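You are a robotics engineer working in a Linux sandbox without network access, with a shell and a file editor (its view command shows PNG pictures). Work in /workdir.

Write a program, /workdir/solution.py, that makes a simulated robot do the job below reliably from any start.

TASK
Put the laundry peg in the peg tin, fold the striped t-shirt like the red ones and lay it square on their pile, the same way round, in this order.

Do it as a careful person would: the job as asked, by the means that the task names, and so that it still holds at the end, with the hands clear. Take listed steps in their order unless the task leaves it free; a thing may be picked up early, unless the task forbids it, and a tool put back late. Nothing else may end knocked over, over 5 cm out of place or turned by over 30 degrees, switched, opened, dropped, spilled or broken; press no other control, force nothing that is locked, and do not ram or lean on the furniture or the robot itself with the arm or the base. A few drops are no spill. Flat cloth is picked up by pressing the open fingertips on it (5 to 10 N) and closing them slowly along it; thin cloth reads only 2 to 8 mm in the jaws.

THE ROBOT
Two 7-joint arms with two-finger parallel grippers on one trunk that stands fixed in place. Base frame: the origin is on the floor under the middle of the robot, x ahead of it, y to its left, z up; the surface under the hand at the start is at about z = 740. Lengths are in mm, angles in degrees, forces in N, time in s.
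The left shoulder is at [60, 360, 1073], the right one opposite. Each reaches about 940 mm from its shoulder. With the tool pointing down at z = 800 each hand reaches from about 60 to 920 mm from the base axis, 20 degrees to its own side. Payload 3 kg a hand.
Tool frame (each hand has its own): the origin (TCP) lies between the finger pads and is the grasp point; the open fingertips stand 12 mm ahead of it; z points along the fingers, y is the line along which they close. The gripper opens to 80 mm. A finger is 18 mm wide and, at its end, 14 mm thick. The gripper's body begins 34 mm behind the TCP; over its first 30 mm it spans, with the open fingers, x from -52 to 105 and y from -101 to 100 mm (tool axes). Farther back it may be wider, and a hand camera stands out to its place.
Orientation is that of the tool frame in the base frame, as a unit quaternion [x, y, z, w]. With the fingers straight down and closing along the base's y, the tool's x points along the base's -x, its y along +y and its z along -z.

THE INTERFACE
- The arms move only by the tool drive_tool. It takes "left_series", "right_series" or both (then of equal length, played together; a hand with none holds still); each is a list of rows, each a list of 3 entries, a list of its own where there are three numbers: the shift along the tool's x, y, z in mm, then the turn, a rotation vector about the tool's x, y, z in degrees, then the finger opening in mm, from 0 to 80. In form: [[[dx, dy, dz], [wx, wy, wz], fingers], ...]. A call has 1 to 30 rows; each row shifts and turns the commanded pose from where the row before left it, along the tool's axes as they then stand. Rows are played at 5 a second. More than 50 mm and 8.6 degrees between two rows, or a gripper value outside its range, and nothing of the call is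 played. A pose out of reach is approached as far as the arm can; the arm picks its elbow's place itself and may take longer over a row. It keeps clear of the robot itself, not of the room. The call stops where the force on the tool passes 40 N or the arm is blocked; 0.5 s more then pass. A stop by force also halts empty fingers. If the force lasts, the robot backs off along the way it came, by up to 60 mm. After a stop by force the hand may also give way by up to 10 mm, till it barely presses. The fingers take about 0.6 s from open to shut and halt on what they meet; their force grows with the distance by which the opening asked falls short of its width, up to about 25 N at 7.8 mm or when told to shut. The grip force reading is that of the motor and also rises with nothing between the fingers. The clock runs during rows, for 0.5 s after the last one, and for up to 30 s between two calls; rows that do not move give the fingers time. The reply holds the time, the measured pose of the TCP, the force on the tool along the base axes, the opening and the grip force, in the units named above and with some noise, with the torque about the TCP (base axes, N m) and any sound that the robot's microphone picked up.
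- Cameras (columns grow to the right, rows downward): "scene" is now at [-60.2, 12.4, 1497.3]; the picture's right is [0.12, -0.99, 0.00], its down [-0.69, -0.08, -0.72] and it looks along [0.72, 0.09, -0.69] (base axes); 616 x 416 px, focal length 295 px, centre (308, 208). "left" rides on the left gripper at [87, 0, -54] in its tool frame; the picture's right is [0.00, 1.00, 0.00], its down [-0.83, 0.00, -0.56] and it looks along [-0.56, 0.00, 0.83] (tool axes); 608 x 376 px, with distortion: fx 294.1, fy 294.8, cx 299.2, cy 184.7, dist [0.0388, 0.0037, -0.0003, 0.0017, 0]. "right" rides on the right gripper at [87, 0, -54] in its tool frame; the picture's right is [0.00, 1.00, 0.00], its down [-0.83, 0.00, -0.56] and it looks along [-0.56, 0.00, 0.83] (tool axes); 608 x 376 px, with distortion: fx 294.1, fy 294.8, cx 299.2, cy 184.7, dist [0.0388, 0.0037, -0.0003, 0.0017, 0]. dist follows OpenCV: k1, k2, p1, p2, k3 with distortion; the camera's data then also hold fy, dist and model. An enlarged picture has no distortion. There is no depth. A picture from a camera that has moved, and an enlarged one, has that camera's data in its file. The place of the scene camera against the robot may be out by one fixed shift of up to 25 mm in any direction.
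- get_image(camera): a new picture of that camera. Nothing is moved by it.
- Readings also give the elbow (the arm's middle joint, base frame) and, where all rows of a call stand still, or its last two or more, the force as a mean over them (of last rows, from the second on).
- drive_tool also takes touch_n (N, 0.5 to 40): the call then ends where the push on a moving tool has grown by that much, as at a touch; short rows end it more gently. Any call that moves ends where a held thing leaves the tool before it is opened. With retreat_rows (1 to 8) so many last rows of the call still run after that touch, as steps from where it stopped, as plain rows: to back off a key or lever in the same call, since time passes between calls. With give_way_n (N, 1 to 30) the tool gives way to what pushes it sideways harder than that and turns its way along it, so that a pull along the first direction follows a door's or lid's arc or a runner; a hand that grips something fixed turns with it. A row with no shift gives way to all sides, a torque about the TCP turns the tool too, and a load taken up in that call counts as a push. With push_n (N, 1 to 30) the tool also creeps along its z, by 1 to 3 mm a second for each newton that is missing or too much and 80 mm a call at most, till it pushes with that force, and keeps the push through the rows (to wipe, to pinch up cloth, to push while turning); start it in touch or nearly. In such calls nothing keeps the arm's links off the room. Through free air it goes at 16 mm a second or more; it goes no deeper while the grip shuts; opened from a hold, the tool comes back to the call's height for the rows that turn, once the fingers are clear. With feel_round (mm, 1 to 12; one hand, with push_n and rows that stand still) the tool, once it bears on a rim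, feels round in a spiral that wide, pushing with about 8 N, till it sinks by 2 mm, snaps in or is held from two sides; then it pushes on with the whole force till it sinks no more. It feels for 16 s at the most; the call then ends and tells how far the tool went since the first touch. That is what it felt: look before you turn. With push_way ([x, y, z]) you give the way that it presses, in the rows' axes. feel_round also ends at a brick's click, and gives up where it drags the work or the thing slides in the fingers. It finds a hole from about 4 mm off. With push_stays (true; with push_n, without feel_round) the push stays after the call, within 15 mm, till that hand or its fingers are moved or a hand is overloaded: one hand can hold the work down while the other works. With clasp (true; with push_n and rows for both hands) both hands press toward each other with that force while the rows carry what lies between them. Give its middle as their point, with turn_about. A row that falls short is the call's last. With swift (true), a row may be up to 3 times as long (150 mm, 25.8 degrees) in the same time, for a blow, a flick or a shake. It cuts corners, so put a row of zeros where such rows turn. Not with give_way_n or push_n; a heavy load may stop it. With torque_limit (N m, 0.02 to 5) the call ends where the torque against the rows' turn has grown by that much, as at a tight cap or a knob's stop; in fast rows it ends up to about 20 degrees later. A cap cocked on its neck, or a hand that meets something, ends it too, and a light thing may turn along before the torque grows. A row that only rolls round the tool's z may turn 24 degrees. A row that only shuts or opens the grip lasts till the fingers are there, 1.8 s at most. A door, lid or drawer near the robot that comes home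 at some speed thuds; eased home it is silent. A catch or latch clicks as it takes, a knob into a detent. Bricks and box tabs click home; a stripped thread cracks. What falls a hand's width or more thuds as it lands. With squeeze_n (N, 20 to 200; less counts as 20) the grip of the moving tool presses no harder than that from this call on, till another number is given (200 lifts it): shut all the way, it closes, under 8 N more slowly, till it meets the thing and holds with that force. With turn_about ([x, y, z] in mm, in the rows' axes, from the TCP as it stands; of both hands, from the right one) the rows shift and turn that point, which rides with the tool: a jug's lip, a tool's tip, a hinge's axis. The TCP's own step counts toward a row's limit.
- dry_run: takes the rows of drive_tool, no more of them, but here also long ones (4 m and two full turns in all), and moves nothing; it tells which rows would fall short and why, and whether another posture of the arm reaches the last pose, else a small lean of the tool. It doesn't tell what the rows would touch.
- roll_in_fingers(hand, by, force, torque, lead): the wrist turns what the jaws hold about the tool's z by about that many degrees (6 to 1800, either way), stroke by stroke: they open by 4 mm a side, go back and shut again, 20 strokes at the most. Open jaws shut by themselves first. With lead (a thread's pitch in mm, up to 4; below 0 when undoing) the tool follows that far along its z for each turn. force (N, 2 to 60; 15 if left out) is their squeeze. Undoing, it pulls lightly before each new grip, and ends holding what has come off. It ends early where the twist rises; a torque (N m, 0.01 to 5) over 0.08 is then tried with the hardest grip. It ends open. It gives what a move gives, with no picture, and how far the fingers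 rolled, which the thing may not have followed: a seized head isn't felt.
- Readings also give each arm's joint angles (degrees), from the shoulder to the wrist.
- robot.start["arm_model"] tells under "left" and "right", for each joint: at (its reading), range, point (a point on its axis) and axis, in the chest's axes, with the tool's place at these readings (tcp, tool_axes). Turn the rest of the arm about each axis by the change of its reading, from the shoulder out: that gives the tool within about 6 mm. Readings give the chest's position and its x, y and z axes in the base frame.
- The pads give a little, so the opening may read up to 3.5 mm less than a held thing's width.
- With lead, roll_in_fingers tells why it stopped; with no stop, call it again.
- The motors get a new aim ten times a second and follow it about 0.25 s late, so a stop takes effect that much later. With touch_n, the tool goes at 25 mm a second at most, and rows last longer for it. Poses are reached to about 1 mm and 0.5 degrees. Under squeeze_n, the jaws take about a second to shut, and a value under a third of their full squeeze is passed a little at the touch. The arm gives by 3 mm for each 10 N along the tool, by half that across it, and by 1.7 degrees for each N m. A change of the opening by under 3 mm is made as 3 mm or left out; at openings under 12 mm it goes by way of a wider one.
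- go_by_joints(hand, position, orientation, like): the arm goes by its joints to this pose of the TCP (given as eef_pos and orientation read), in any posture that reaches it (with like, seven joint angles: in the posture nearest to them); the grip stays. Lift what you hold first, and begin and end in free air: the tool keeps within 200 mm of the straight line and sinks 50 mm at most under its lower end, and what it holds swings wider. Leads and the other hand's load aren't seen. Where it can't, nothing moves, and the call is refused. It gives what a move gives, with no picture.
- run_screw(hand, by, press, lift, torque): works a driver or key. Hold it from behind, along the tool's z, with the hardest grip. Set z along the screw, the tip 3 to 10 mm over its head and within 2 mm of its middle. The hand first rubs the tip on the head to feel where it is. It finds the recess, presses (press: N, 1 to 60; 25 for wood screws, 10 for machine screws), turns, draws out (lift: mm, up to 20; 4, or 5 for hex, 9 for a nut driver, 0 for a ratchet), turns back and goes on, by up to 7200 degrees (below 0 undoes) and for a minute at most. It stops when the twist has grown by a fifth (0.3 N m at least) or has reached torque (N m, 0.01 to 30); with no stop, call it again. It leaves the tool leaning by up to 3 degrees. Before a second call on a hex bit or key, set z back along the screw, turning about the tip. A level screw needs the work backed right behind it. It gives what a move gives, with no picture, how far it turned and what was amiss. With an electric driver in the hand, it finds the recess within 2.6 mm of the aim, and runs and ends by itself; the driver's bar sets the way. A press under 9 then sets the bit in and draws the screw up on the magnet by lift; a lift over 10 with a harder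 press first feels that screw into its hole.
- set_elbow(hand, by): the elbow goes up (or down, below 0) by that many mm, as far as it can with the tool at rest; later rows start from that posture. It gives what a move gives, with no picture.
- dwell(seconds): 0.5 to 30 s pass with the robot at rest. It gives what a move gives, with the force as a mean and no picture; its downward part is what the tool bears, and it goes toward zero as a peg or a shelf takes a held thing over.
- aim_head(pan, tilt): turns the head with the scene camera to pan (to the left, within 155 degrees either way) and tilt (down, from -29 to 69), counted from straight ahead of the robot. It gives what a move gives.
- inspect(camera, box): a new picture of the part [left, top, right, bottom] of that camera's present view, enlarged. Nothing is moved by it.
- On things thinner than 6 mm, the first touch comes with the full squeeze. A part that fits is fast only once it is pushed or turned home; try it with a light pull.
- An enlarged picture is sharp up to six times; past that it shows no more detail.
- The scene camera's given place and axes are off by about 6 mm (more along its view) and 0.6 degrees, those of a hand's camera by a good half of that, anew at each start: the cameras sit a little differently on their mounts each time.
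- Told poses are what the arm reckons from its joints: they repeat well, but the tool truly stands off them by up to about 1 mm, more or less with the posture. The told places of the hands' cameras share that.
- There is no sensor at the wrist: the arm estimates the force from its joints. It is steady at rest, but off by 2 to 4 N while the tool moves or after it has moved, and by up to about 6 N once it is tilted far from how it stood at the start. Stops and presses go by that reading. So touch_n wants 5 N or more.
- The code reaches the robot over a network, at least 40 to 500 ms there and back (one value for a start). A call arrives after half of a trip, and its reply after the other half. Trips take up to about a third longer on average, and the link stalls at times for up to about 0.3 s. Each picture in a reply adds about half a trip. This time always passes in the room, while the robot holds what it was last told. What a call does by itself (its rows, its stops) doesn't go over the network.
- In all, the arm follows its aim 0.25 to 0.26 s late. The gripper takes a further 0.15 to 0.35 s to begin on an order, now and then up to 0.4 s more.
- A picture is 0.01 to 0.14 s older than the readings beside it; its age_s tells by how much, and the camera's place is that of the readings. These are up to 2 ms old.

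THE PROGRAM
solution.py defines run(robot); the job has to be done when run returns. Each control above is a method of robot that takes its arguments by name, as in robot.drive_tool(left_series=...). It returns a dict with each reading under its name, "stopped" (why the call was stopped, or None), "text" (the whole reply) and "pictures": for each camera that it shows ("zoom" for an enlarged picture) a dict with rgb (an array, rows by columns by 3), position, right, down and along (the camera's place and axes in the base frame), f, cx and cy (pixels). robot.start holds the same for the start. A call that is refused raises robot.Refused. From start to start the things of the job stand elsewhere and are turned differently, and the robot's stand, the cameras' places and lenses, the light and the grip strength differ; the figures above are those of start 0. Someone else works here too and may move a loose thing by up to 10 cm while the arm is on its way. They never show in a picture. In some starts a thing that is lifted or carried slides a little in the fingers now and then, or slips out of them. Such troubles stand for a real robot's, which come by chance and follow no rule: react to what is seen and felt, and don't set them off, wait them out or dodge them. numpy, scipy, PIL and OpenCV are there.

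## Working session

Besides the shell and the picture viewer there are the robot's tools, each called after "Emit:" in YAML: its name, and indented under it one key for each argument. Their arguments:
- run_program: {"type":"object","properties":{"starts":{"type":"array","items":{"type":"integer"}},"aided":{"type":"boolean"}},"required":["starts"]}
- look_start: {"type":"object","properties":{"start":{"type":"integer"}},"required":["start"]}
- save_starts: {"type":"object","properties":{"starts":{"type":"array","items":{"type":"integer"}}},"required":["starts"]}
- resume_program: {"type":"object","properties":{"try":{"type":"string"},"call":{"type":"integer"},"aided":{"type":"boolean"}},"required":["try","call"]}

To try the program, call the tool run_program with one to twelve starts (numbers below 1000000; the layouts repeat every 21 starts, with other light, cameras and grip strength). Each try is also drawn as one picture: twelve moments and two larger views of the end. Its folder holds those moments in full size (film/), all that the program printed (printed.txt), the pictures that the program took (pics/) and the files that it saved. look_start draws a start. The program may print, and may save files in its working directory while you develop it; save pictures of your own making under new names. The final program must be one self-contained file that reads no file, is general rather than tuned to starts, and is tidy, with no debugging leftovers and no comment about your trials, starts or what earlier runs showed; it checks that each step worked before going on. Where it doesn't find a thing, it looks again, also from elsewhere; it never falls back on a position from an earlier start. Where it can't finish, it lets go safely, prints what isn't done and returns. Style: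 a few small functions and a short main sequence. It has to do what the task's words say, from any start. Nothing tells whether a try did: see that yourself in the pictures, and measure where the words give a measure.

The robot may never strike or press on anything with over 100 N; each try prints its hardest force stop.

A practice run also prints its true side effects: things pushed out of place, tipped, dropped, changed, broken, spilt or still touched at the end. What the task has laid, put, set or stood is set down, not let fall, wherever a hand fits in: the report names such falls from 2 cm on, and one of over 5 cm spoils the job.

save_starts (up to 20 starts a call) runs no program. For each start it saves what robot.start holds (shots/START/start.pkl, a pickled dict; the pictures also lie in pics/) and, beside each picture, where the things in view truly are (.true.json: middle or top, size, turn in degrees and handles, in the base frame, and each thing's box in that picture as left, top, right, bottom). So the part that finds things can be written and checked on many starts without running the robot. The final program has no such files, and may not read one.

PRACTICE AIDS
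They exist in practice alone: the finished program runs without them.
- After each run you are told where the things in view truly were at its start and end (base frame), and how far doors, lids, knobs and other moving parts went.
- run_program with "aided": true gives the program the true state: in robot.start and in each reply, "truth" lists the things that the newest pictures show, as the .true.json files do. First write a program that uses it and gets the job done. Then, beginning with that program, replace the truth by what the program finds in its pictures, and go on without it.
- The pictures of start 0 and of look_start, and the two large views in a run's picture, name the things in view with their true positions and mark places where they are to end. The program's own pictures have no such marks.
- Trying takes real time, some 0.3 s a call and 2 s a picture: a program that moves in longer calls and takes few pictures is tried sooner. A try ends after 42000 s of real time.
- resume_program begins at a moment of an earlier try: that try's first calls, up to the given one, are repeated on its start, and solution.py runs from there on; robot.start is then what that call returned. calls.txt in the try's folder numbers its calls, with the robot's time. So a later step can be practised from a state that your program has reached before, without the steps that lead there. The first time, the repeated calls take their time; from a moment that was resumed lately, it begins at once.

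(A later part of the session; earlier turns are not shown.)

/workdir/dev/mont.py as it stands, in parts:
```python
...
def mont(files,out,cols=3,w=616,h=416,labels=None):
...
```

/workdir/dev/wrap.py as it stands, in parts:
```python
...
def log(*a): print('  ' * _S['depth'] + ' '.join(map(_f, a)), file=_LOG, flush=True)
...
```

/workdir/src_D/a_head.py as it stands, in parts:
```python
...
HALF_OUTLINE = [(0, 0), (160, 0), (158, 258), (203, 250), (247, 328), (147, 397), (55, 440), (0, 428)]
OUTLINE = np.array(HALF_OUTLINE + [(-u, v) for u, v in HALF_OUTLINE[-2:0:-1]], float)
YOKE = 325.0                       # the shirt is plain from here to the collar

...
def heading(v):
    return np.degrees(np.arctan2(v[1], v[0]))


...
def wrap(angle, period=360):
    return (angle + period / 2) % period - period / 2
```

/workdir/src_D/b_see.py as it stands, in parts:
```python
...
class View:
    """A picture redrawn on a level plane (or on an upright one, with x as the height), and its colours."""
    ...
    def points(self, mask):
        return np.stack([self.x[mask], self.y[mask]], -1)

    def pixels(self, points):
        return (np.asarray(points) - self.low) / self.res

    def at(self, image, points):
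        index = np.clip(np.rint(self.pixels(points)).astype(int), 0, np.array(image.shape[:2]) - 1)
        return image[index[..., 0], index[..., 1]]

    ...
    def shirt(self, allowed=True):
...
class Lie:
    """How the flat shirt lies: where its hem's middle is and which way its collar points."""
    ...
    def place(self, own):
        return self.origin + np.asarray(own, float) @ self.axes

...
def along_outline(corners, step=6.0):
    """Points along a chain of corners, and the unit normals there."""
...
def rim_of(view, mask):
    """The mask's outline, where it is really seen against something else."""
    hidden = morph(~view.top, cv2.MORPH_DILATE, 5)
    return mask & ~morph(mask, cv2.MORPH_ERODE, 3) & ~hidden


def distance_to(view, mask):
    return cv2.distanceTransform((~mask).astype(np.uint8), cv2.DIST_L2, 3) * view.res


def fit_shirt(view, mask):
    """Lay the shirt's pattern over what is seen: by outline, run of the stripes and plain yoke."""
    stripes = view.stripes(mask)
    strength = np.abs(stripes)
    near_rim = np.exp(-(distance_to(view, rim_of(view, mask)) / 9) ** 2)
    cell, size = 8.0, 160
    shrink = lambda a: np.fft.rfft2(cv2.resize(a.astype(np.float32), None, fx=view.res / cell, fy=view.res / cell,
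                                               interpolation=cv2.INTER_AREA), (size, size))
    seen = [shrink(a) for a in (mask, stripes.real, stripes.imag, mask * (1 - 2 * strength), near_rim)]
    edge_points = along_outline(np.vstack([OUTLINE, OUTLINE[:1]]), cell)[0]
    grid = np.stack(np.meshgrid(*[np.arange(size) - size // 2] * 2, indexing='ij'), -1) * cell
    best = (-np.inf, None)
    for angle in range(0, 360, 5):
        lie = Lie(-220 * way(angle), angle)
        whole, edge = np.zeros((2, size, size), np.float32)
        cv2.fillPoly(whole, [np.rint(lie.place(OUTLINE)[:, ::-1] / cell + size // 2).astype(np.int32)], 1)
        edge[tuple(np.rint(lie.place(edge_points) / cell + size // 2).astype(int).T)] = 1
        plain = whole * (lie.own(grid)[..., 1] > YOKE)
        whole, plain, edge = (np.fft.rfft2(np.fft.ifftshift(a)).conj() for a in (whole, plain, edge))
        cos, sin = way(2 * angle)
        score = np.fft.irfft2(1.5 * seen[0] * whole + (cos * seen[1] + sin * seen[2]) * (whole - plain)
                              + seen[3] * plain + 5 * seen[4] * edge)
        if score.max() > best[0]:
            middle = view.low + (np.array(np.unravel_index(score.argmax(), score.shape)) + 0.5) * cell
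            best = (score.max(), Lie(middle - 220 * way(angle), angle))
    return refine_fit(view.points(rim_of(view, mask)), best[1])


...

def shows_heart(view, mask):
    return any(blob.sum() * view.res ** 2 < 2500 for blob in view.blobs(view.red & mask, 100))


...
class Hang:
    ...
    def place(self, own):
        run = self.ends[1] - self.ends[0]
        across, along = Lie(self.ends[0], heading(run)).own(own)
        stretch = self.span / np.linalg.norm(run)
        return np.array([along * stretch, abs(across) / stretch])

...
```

View /workdir/pics/a.png

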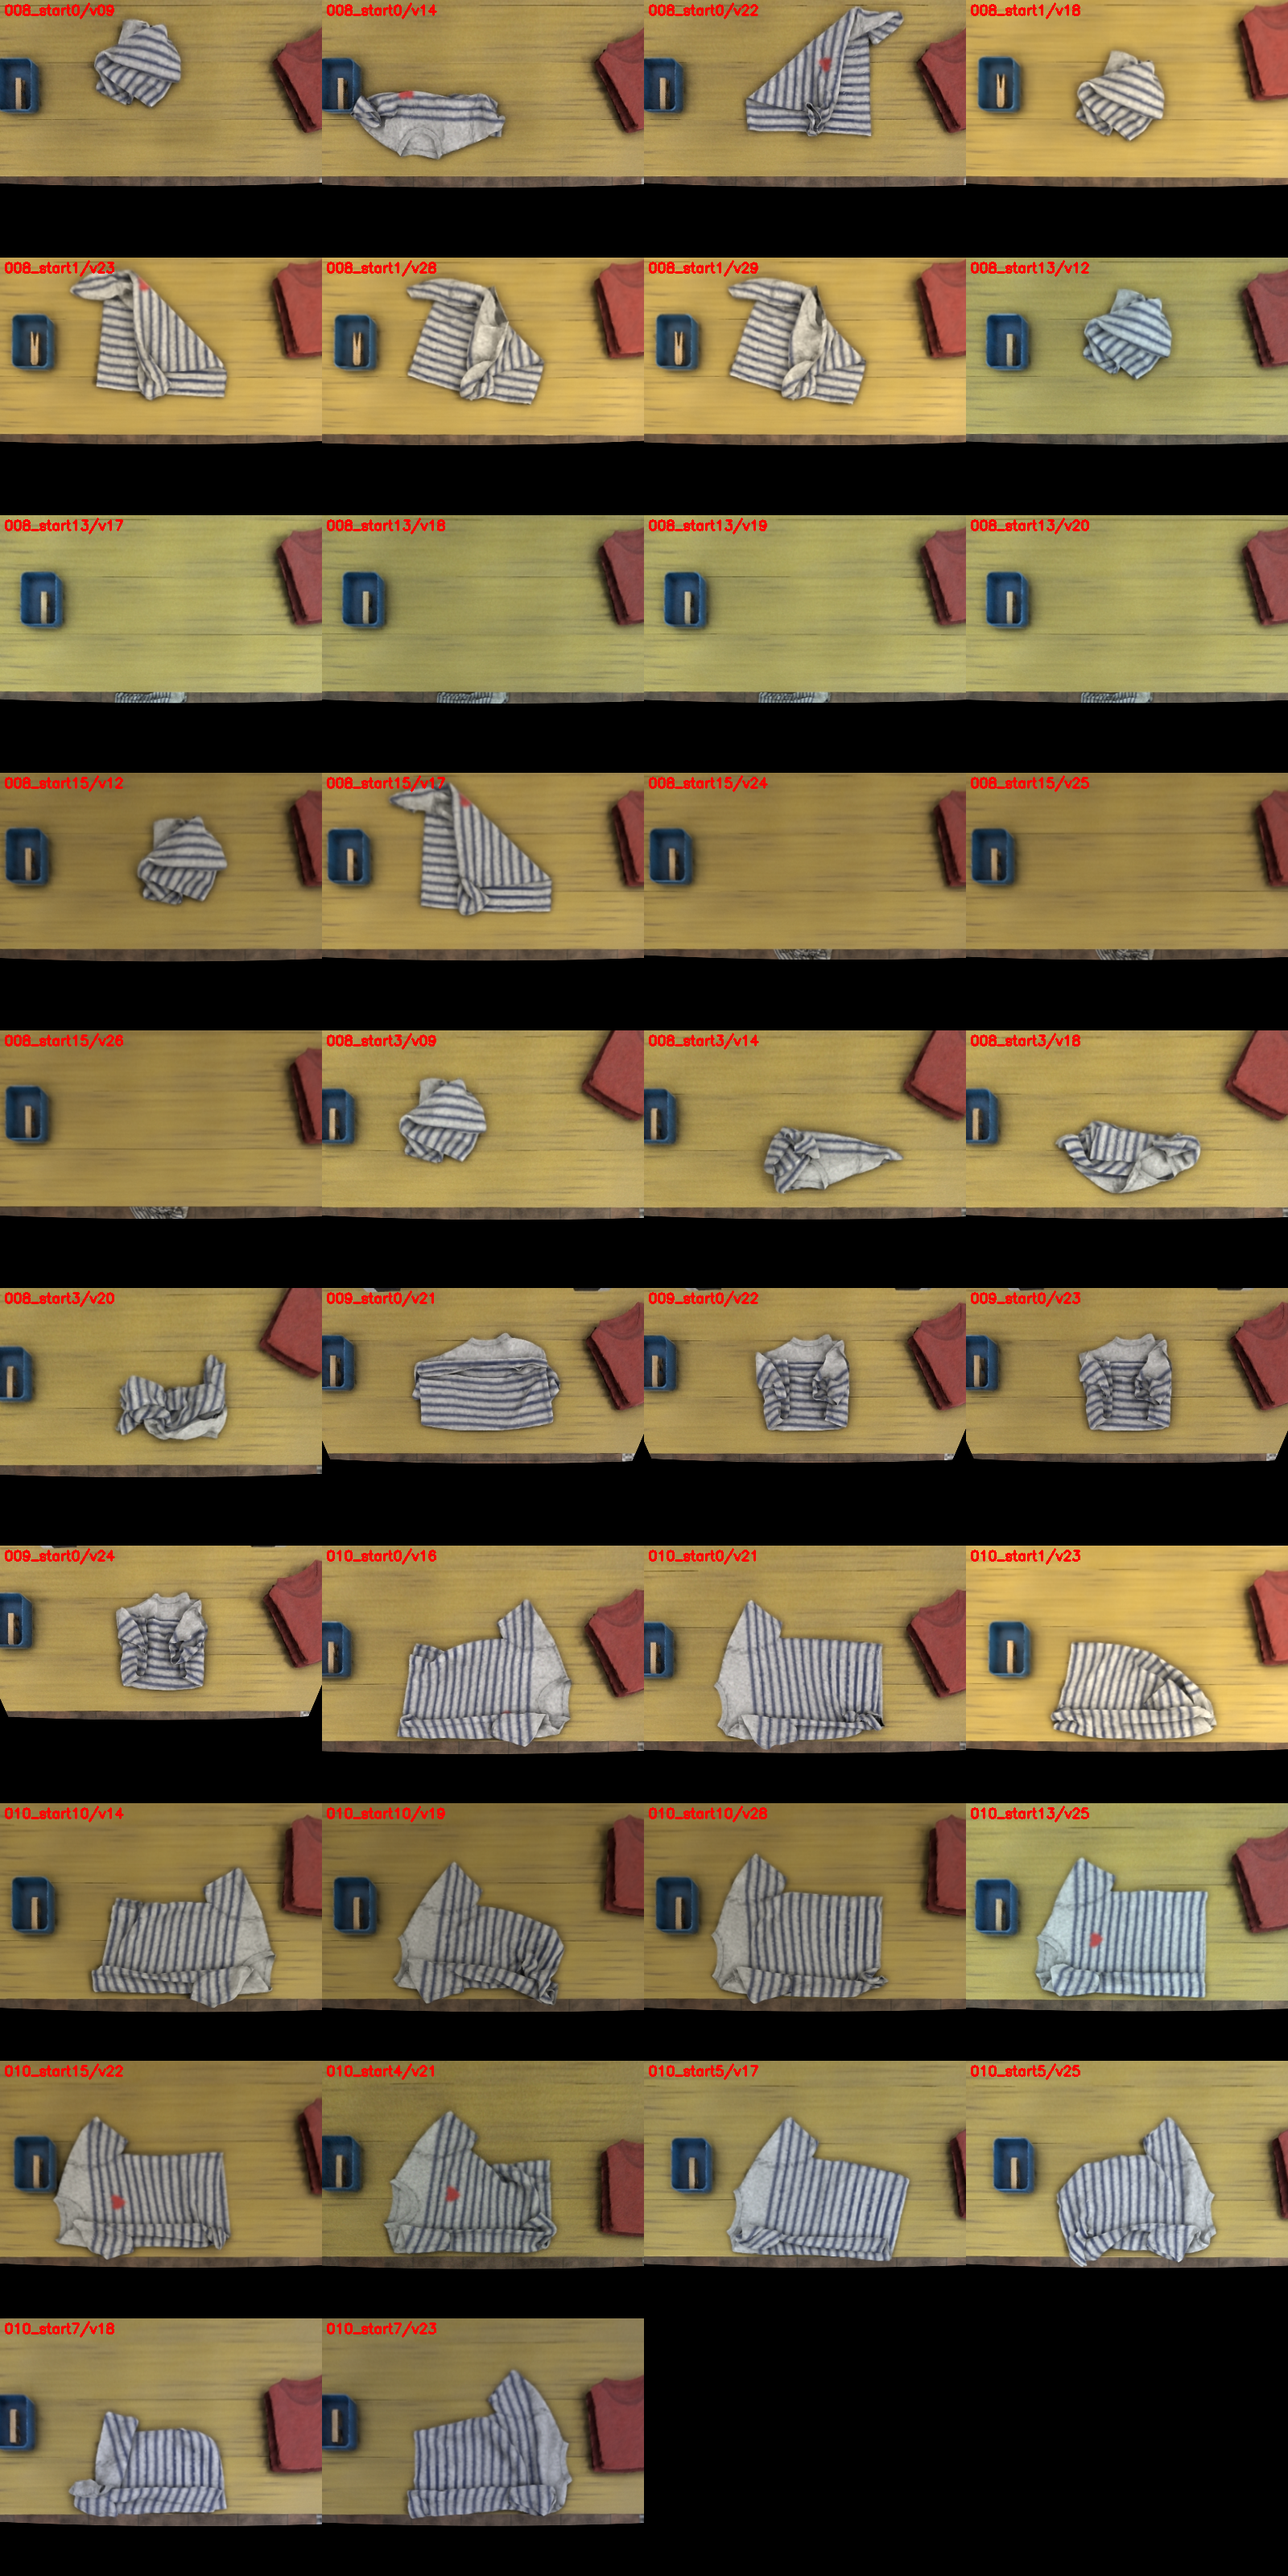

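```bash
cd /workdir && for r in 010_start13:v25 010_start15:v22 010_start5:v17 010_start0:v21 010_start0:v22 010_start0:v24 010_start0:v25; do d=${r%:*}; v=${r#*:}; grep -B1 "view ${v}_" runs/$d/log.txt | head -1 | cut -c1-330; grep -A1 "view ${v}_" runs/$d/log.txt | tail -1; done; cat dev/t_fit.py | head -30; python3 - <<'E'
import json,glob
for n in range(21):
    try: T=json.load(open(f'/workdir/shots/{n}/pics/000_scene.true.json'))['things']
    except Exception as e: print(n,'none'); continue
    print(n,[(t['name'][:9],[round(x) for x in t['centre'][:2]],t.get('turn',t.get('yaw'))) for t in T if t['name'][:6] in('stripe','peg ti','folded','laundr')])
E
```

```text
    truth (650.00,65.00,746.00) ((587.00,-153.00,749.00),(784.00,-159.00,747.00),(862.00,159.00,750.00),(537.00,209.00,757.00)) neck (626.00,257.00,742.00) open 0.73 top 769.00 {c:((527.00,-154.00,748.00),(784.00,-159.00,747.00),(862.00,159.00,750.00),(549.00,245.00,752.00))}
  < fit_shirt Lie([686.8, -163.7],88.7)
    truth (645.00,57.00,747.00) ((548.00,-138.00,781.00),(764.00,-150.00,747.00),(852.00,164.00,757.00),(538.00,151.00,741.00)) neck (609.00,249.00,742.00) open 0.70 top 781.00 {c:((772.00,-153.00,743.00),(862.00,155.00,748.00),(562.00,259.00,751.00),(539.00,-142.00,770.00))}
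  < fit_shirt Lie([619.4, -166.4],91.1)
    truth (681.00,-86.00,746.00) ((767.00,-331.00,742.00),(580.00,-265.00,754.00),(620.00,94.00,757.00),(912.00,-26.00,749.00)) neck (681.00,100.00,743.00) open 0.72 top 776.00 {c:((767.00,-331.00,742.00),(912.00,-26.00,749.00),(584.00,105.00,747.00),(562.00,-287.00,745.00))}
  < fit_shirt Lie([618.0, -311.4],78.6)
    truth (639.00,47.00,746.00) ((757.00,-164.00,750.00),(563.00,-158.00,771.00),(505.00,140.00,735.00),(865.00,172.00,746.00)) neck (608.00,237.00,742.00) open 0.72 top 781.00 {c:((764.00,-165.00,742.00),(873.00,163.00,747.00),(557.00,245.00,742.00),(550.00,-155.00,761.00))}
  < fit_shirt Lie([608.8, -166.7],88.6)
    truth (618.00,47.00,748.00) ((696.00,-163.00,754.00),(563.00,-158.00,770.00),(505.00,139.00,735.00),(705.00,195.00,756.00)) neck (604.00,239.00,742.00) open 0.53 top 781.00 {c:((556.00,-164.00,766.00),(730.00,-163.00,742.00),(704.00,239.00,745.00),(533.00,222.00,751.00))}
  < outline_of ([622.2, 38.4],421.80,201.01,92.05)
    truth (616.00,142.00,754.00) ((636.00,181.00,773.00),(649.00,106.00,771.00),(505.00,148.00,734.00),(708.00,200.00,753.00)) neck (607.00,245.00,742.00) open 0.26 top 797.00 {c:((525.00,53.00,757.00),(708.00,73.00,752.00),(708.00,243.00,745.00),(533.00,230.00,752.00))}
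  < outline_of ([618.6, 148.5],204.00,194.00,90.00)
    truth (773.00,-327.00,797.00) ((820.00,-278.00,790.00),(829.00,-303.00,783.00),(798.00,-334.00,783.00),(787.00,-247.00,804.00)) neck (861.00,-332.00,816.00) open 0.27 top 824.00 {c:((811.00,-457.00,771.00),(889.00,-370.00,815.00),(807.00,-215.00,788.00),(631.00,-293.00,796.00))}
  < outline_of ([764.2, -345.4],237.36,223.13,19.06)
import sys,glob,pickle,time
sys.path.insert(0,'/workdir/dev')
exec(open('/workdir/src/a_head.py').read()); exec(open('/workdir/src/b_see.py').read())
from mont import mont
ims=[];labs=[]
for f in sorted(glob.glob('/workdir/runs/006_*/flat_top.pkl')):
    p,t,_=pickle.load(open(f,'rb')); yc=p['position'][1]
    t0=time.process_time()
    v=View(p,(440,yc-420),(1000,yc+420),744); e=find_edge(v)
    m=v.shirt(v.x>e-60); t1=time.process_time(); lie=fit_shirt(v,m); t2=time.process_time()
    st=v.stripes(m)
    im=v.rgb[:,:,::-1].copy(); im[~v.seen]//=3; im[rim_of(v,m)]=(0,255,0)
    im[m&(np.abs(st)<0.5)]=im[m&(np.abs(st)<0.5)]//2+np.array([120,0,120],np.uint8)
    cv2.polylines(im,[np.rint(v.pixels(lie.place(OUTLINE))[:,::-1]).astype(np.int32)],True,(0,0,255),1)
    pg=find_peg(v)
    if pg: cv2.circle(im,tuple(np.rint(v.pixels(pg.centre))[::-1].astype(int).tolist()),6,(255,0,0),2)
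    print(f.split('/')[3],'edge',e,'ang',round(lie.angle),[round(share_seen(v,m,lie,c),2) for c in ([(60,0),(160,0),(160,100)],[(160,100),(158,258)],[(203,250),(247,328),(147,397)])],shows_heart(v,m),round(t1-t0,2),round(t2-t1,2))
    ims.append(im[::-1,::-1]);labs.append(f.split('/')[3])
mont(ims,'/workdir/pics/a.png',4,480,320,labs)
0 [('laundry p', [622, -131], -34.0), ('striped t', [801, 102], None), ('folded re', [763, -341], -64.0), ('folded re', [760, -341], -67.0), ('peg tin', [740, 400], 0.0)]
1 [('laundry p', [690, -282], -3.0), ('striped t', [721, -50], None), ('peg tin', [740, 250], 0.0), ('folded re', [835, -435], -78.0), ('folded re', [834, -426], -80.0)]
2 [('laundry p', [671, -228], -78.0), ('striped t', [708, -57], None), ('peg tin', [740, 250], 0.0), ('folded re', [773, -421], -74.0), ('folded re', [771, -413], -77.0)]
3 [('laundry p', [604, -82], 130.0), ('striped t', [737, 79], None), ('peg tin', [740, 350], 0.0)]
4 [('laundry p', [663, -196], -82.0), ('striped t', [689, 44], None), ('folded re', [688, -373], -90.0), ('folded re', [686, -371], -92.0), ('peg tin', [740, 350], 0.0)]
5 [('laundry p', [833, -294], 168.0), ('striped t', [782, -70], None), ('peg tin', [790, 200], 0.0), ('folded re', [788, -536], -81.0), ('folded re', [788, -527], -83.0)]
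6 [('laundry p', [717, -52], 0.0), ('striped t', [731, 33], None), ('peg tin', [790, 400], 0.0), ('folded re', [754, -358], -104.0), ('folded re', [752, -356], -107.0)]
7 [('laundry p', [664, -202], -179.0), ('striped t', [735, 8], None), ('peg tin', [740, 350], 0.0), ('folded re', [741, -358], -84.0), ('folded re', [741, -352], -87.0)]
8 [('laundry p', [830, -319], -166.0), ('striped t', [753, -155], None), ('peg tin', [740, 150], 0.0)]
9 [('laundry p', [794, -301], -29.0), ('striped t', [702, -75], None), ('peg tin', [740, 250], 0.0)]
10 [('laundry p', [578, -136], 104.0), ('striped t', [762, -1], None), ('peg tin', [740, 300], 0.0)]
11 [('laundry p', [726, -218], 22.0), ('striped t', [686, 9], None), ('peg tin', [740, 350], 0.0)]
12 [('laundry p', [746, -308], -165.0), ('striped t', [686, -159], None)]
13 [('laundry p', [761, -152], -54.0), ('striped t', [767, 52], None), ('peg tin', [740, 350], 0.0), ('folded re', [813, -328], -74.0), ('folded re', [812, -320], -77.0)]
14 [('laundry p', [621, -143], 26.0), ('striped t', [722, 32], None), ('peg tin', [740, 350], 0.0)]
15 [('laundry p', [836, -242], 15.0), ('striped t', [737, -70], None), ('folded re', [798, -439], -78.0), ('folded re', [797, -430], -81.0), ('peg tin', [740, 300], 0.0)]
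16 [('laundry p', [616, -137], 106.0), ('striped t', [692, 27], None), ('peg tin', [740, 350], 0.0), ('folded re', [777, -353], -76.0), ('folded re', [775, -344], -79.0)]
17 [('laundry p', [765, -309], 48.0), ('striped t', [777, -111], None), ('peg tin', [740, 250], 0.0), ('folded re', [784, -502], -118.0), ('folded re', [782, -493], -121.0)]
18 [('laundry p', [371, -471], -157.0), ('striped t', [599, -465], None), ('peg tin', [806, -240], -45.0), ('folded re', [430, -761], -164.0), ('folded re', [435, -753], -167.0)]
19 [('laundry p', [657, -74], 5.0), ('striped t', [781, 111], None), ('folded re', [712, -268], -89.0), ('folded re', [711, -266], -92.0), ('peg tin', [740, 400], 0.0)]
20 [('laundry p', [577, -176], 148.0), ('striped t', [798, -118], None), ('peg tin', [740, 250], 0.0), ('folded re', [725, -481], -110.0), ('folded re', [724, -475], -112.0)]
```

```bash
cd /workdir && cp -r src src_E && python3 - <<'E'
s=open('src/b_see.py').read()
a=s.index('def fit_shirt(view, mask):'); b=s.index('def shows_heart(view, mask):')
new='''def corner_lie(points, lie, part):
    """How the shirt lies, judging by its far hem corner or sleeve tip alone; lie is a rough guess."""
    out = OUTWARD_TIP[part] * [lie.far, 1] @ lie.axes
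    tip = points[np.argmax(points @ out)]
    inner = points[np.linalg.norm(points - tip, axis=1) < 70].mean(0)
    angle = lie.angle + np.clip(wrap(heading(tip - inner) - heading(out)), -25, 25)
    return Lie(tip + 3 * out - Lie((0, 0), angle).place(CORNERS[part] * [lie.far, 1]), angle)


def fit_far_half(view, mask, lies):
    """How the far half lies as a whole, and how much of its outline is where it then should be."""
    far = lies['hem'].far
    own = np.array([corner * [far, 1] for corner in CORNERS.values()])
    seen = np.array([lies[part].place(corner) for part, corner in zip(CORNERS, own)])
    angle = 90 + heading(seen[1] - seen[0]) - heading(own[1] - own[0])
    lie = Lie(seen.mean(0) - Lie((0, 0), angle).place(own.mean(0)), wrap(angle))
    outline = lie.place(along_outline(HALF_OUTLINE[:-1])[0] * [far, 1])
    return lie, np.mean(view.at(distance_to(view, rim_of(view, mask)), outline) < 14)


'''
s=s[:a]+new+s[b:]
open('src/b_see.py','w').write(s)
h=open('src/a_head.py').read()
h=h.replace("YOKE = 325.0 ","CORNERS = {'hem': np.array([160.0, 0.0]), 'sleeve': np.array([247.0, 328.0])}\nOUTWARD_TIP = {'hem': np.array([0.707, -0.707]), 'sleeve': np.array([0.975, 0.222])}\nYOKE = 325.0 ")
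open('src/a_head.py','w').write(h)
E
cat > dev/t_fit.py <<'E'
import sys,glob,pickle,re
sys.path.insert(0,'/workdir/dev')
exec(open('/workdir/src/a_head.py').read()); exec(open('/workdir/src/b_see.py').read())
from mont import mont
ims=[];labs=[]
for f in sorted(sum((glob.glob(p) for p in sys.argv[1:]),[])):
    p,a,k,t=pickle.load(open(f,'rb'))
    L=open(f.rsplit('/',1)[0]+'/log.txt').read(); L=L[:L.index('view '+f.rsplit('/',1)[1][:-4])]
    side=1 if 'left' in re.findall(r'> lay_across (.*)',L)[-1] else -1
    v=View(p,*a,**k); m=v.shirt(); P=v.points(m)
    g=Lie((0,0),90*side); lies={q:corner_lie(P,g,q) for q in CORNERS}; lie,share=fit_far_half(v,m,lies)
    im=v.rgb[:,:,::-1].copy(); px=lambda q:np.rint(v.pixels(q)[...,::-1]).astype(np.int32)
    cv2.polylines(im,[px(lie.place(np.array(HALF_OUTLINE)*[lie.far,1]))],False,(0,0,255),1)
    for q,gr in(('hem',(137,18)),('sleeve',(185,348))):
        l=lies[q]; cv2.line(im,tuple(px(l.place([gr[0]*l.far,gr[1]])).tolist()),tuple(px(l.place([(gr[0]+28)*l.far,gr[1]])).tolist()),(0,255,0),3)
    name=f.split('/')[-2][4:]+f.split('/')[-1][:3]
    print(name,'share %.2f'%share,lie.origin.round(),round(lie.angle),[round(wrap(l.angle-lie.angle)) for l in lies.values()],'len',round(np.linalg.norm(np.subtract(*[lies[q].place(CORNERS[q]*[lie.far,1]) for q in CORNERS]))))
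    ims.append(im[::-1,::-1][30:290,50:350]);labs.append(name+' %.2f'%share)
mont(ims,'/workdir/pics/a.png',5,360,312,labs)
E
python3 dev/t_fit.py 'runs/010*/v*_fold_sides.pkl'
```

```text
start0v16 share 0.55 [594. 190.] -83 [-18, -5] len 305
start0v21 share 0.85 [ 603. -156.] 86 [0, 2] len 347
start1v23 share 0.18 [611. 244.] -108 [17, 15] len 169
start10v14 share 0.71 [609. 126.] -91 [-10, -2] len 316
start10v19 share 0.52 [ 533. -147.] 72 [16, 7] len 307
start10v28 share 0.89 [ 614. -185.] 86 [2, -3] len 335
start13v25 share 0.84 [ 626. -174.] 90 [-4, 1] len 328
start15v22 share 0.95 [ 617. -156.] 89 [3, -8] len 330
start4v21 share 0.41 [ 587. -164.] 79 [11, -2] len 282
start5v17 share 0.85 [ 613. -307.] 78 [-3, 4] len 337
start5v25 share 0.27 [605.  39.] -74 [-12, -9] len 294
start7v18 share 0.28 [ 532. -164.] 89 [-6, 15] len 278
start7v23 share 0.55 [560. 145.] -73 [-8, -3] len 296
```

View /workdir/pics/a.png

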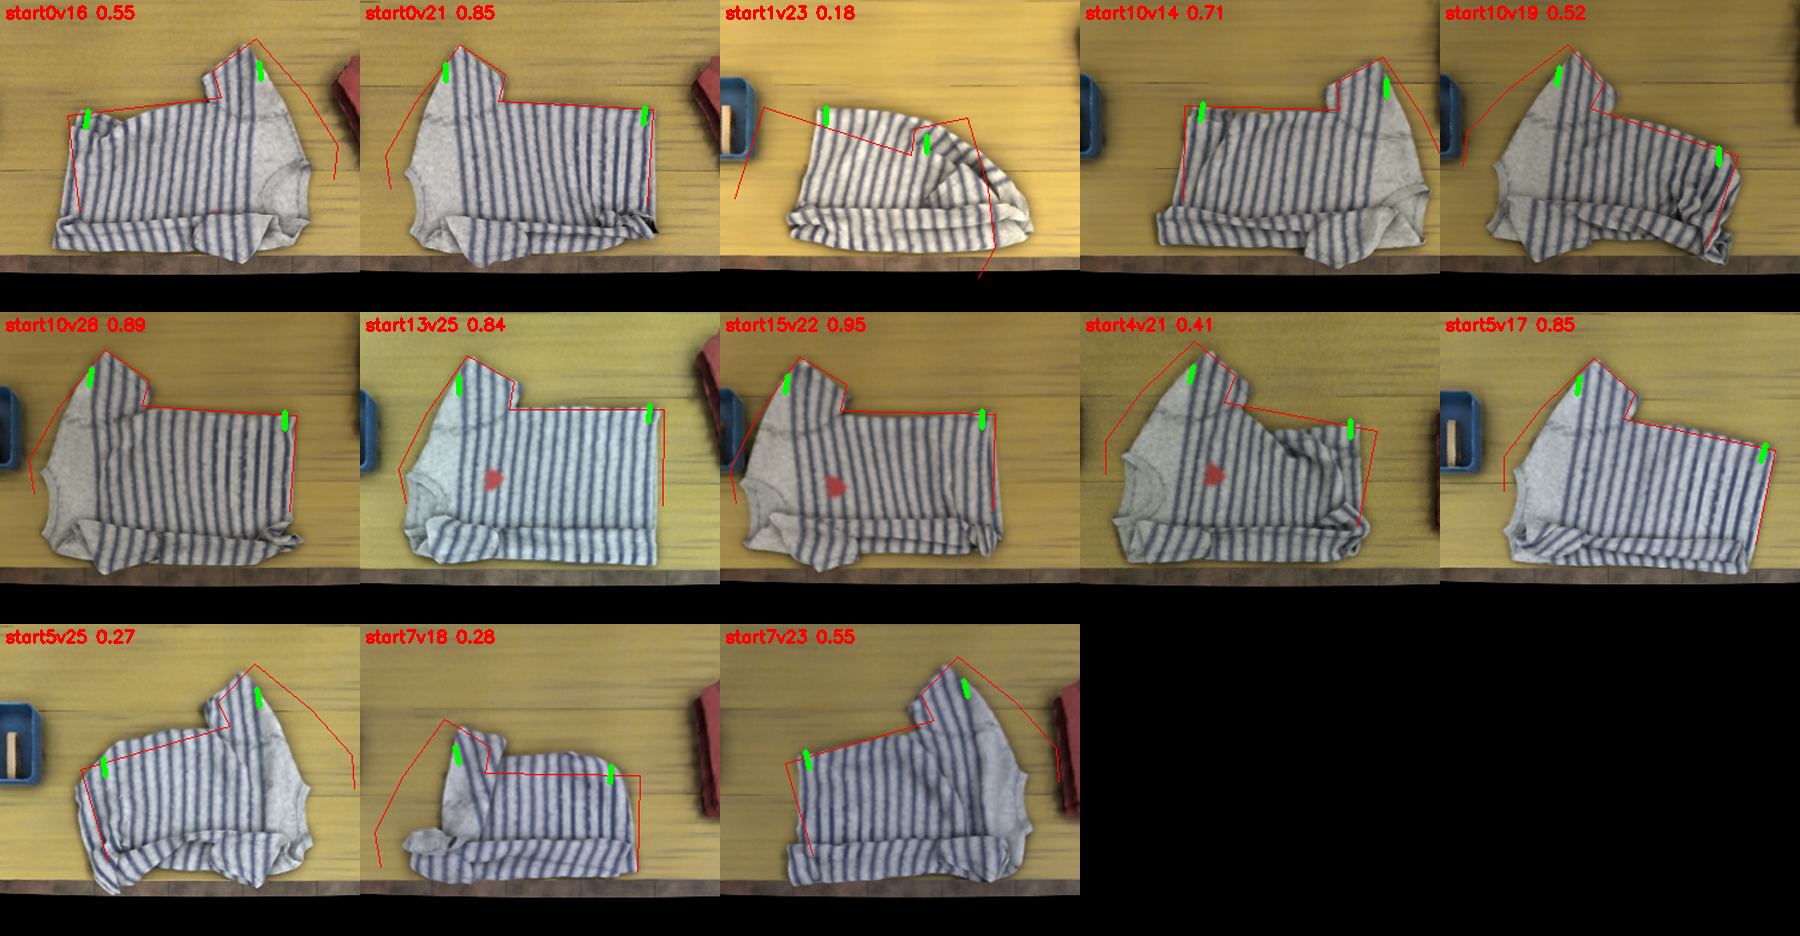

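```bash
cd /workdir && python3 - <<'E'
import sys,glob,pickle,re
exec(open('/workdir/src/a_head.py').read()); exec(open('/workdir/src/b_see.py').read())
im=np.full((1000,700,3),255,np.uint8)
cols=[(255,0,0),(0,160,0),(0,0,255),(200,0,200),(0,160,200)]
for f,c in zip(['010_start0/v21','010_start10/v28','010_start13/v25','010_start15/v22','010_start5/v17'],cols):
    p,a,k,t=pickle.load(open(f'runs/{f}_fold_sides.pkl','rb'))
    v=View(p,*a,**k); m=v.shirt(); P=v.points(m)
    g=Lie((0,0),90); lies={q:corner_lie(P,g,q) for q in CORNERS}; lie,share=fit_far_half(v,m,lies)
    O=lie.own(v.points(rim_of(v,m)))*[lie.far,1]
    print(f,[round(O[np.abs(O[:,0]-u)<3,1].max()) for u in (0,40,55,70,94,120,147,180,200,220)],'hem',[round(O[np.abs(O[:,0]-u)<3,1].min()) for u in (0,40,80,120,150)],'side',[round(O[np.abs(O[:,1]-vv)<3,0].max()) for vv in (20,100,200,235)], 'tip',O[O[:,0].argmax()].round())
E
```

```text
010_start0/v21 [391, 401, 397, 393, 389, 385, 377, 363, 356, 347] hem [-14, -10, -7, -4, -2] side [159, 162, 160, 157] tip [245. 329.]
010_start10/v28 [402, 419, 410, 405, 399, 393, 384, 371, 360, 347] hem [-3, -2, -2, 1, 3] side [159, 157, 156, 156] tip [244. 323.]
010_start13/v25 [424, 428, 421, 411, 399, 389, 379, 364, 354, 342] hem [10, 10, 11, 11, 7] side [163, 163, 160, 201] tip [243. 316.]
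010_start15/v22 [407, 422, 420, 418, 405, 398, 388, 373, 362, 348] hem [-14, -9, -4, 1, 6] side [163, 155, 150, 153] tip [243. 323.]
010_start5/v17 [407, 421, 408, 403, 396, 387, 378, 363, 353, 343] hem [1, 0, 0, 0, -1] side [162, 167, 161, 160] tip [245. 320.]
```

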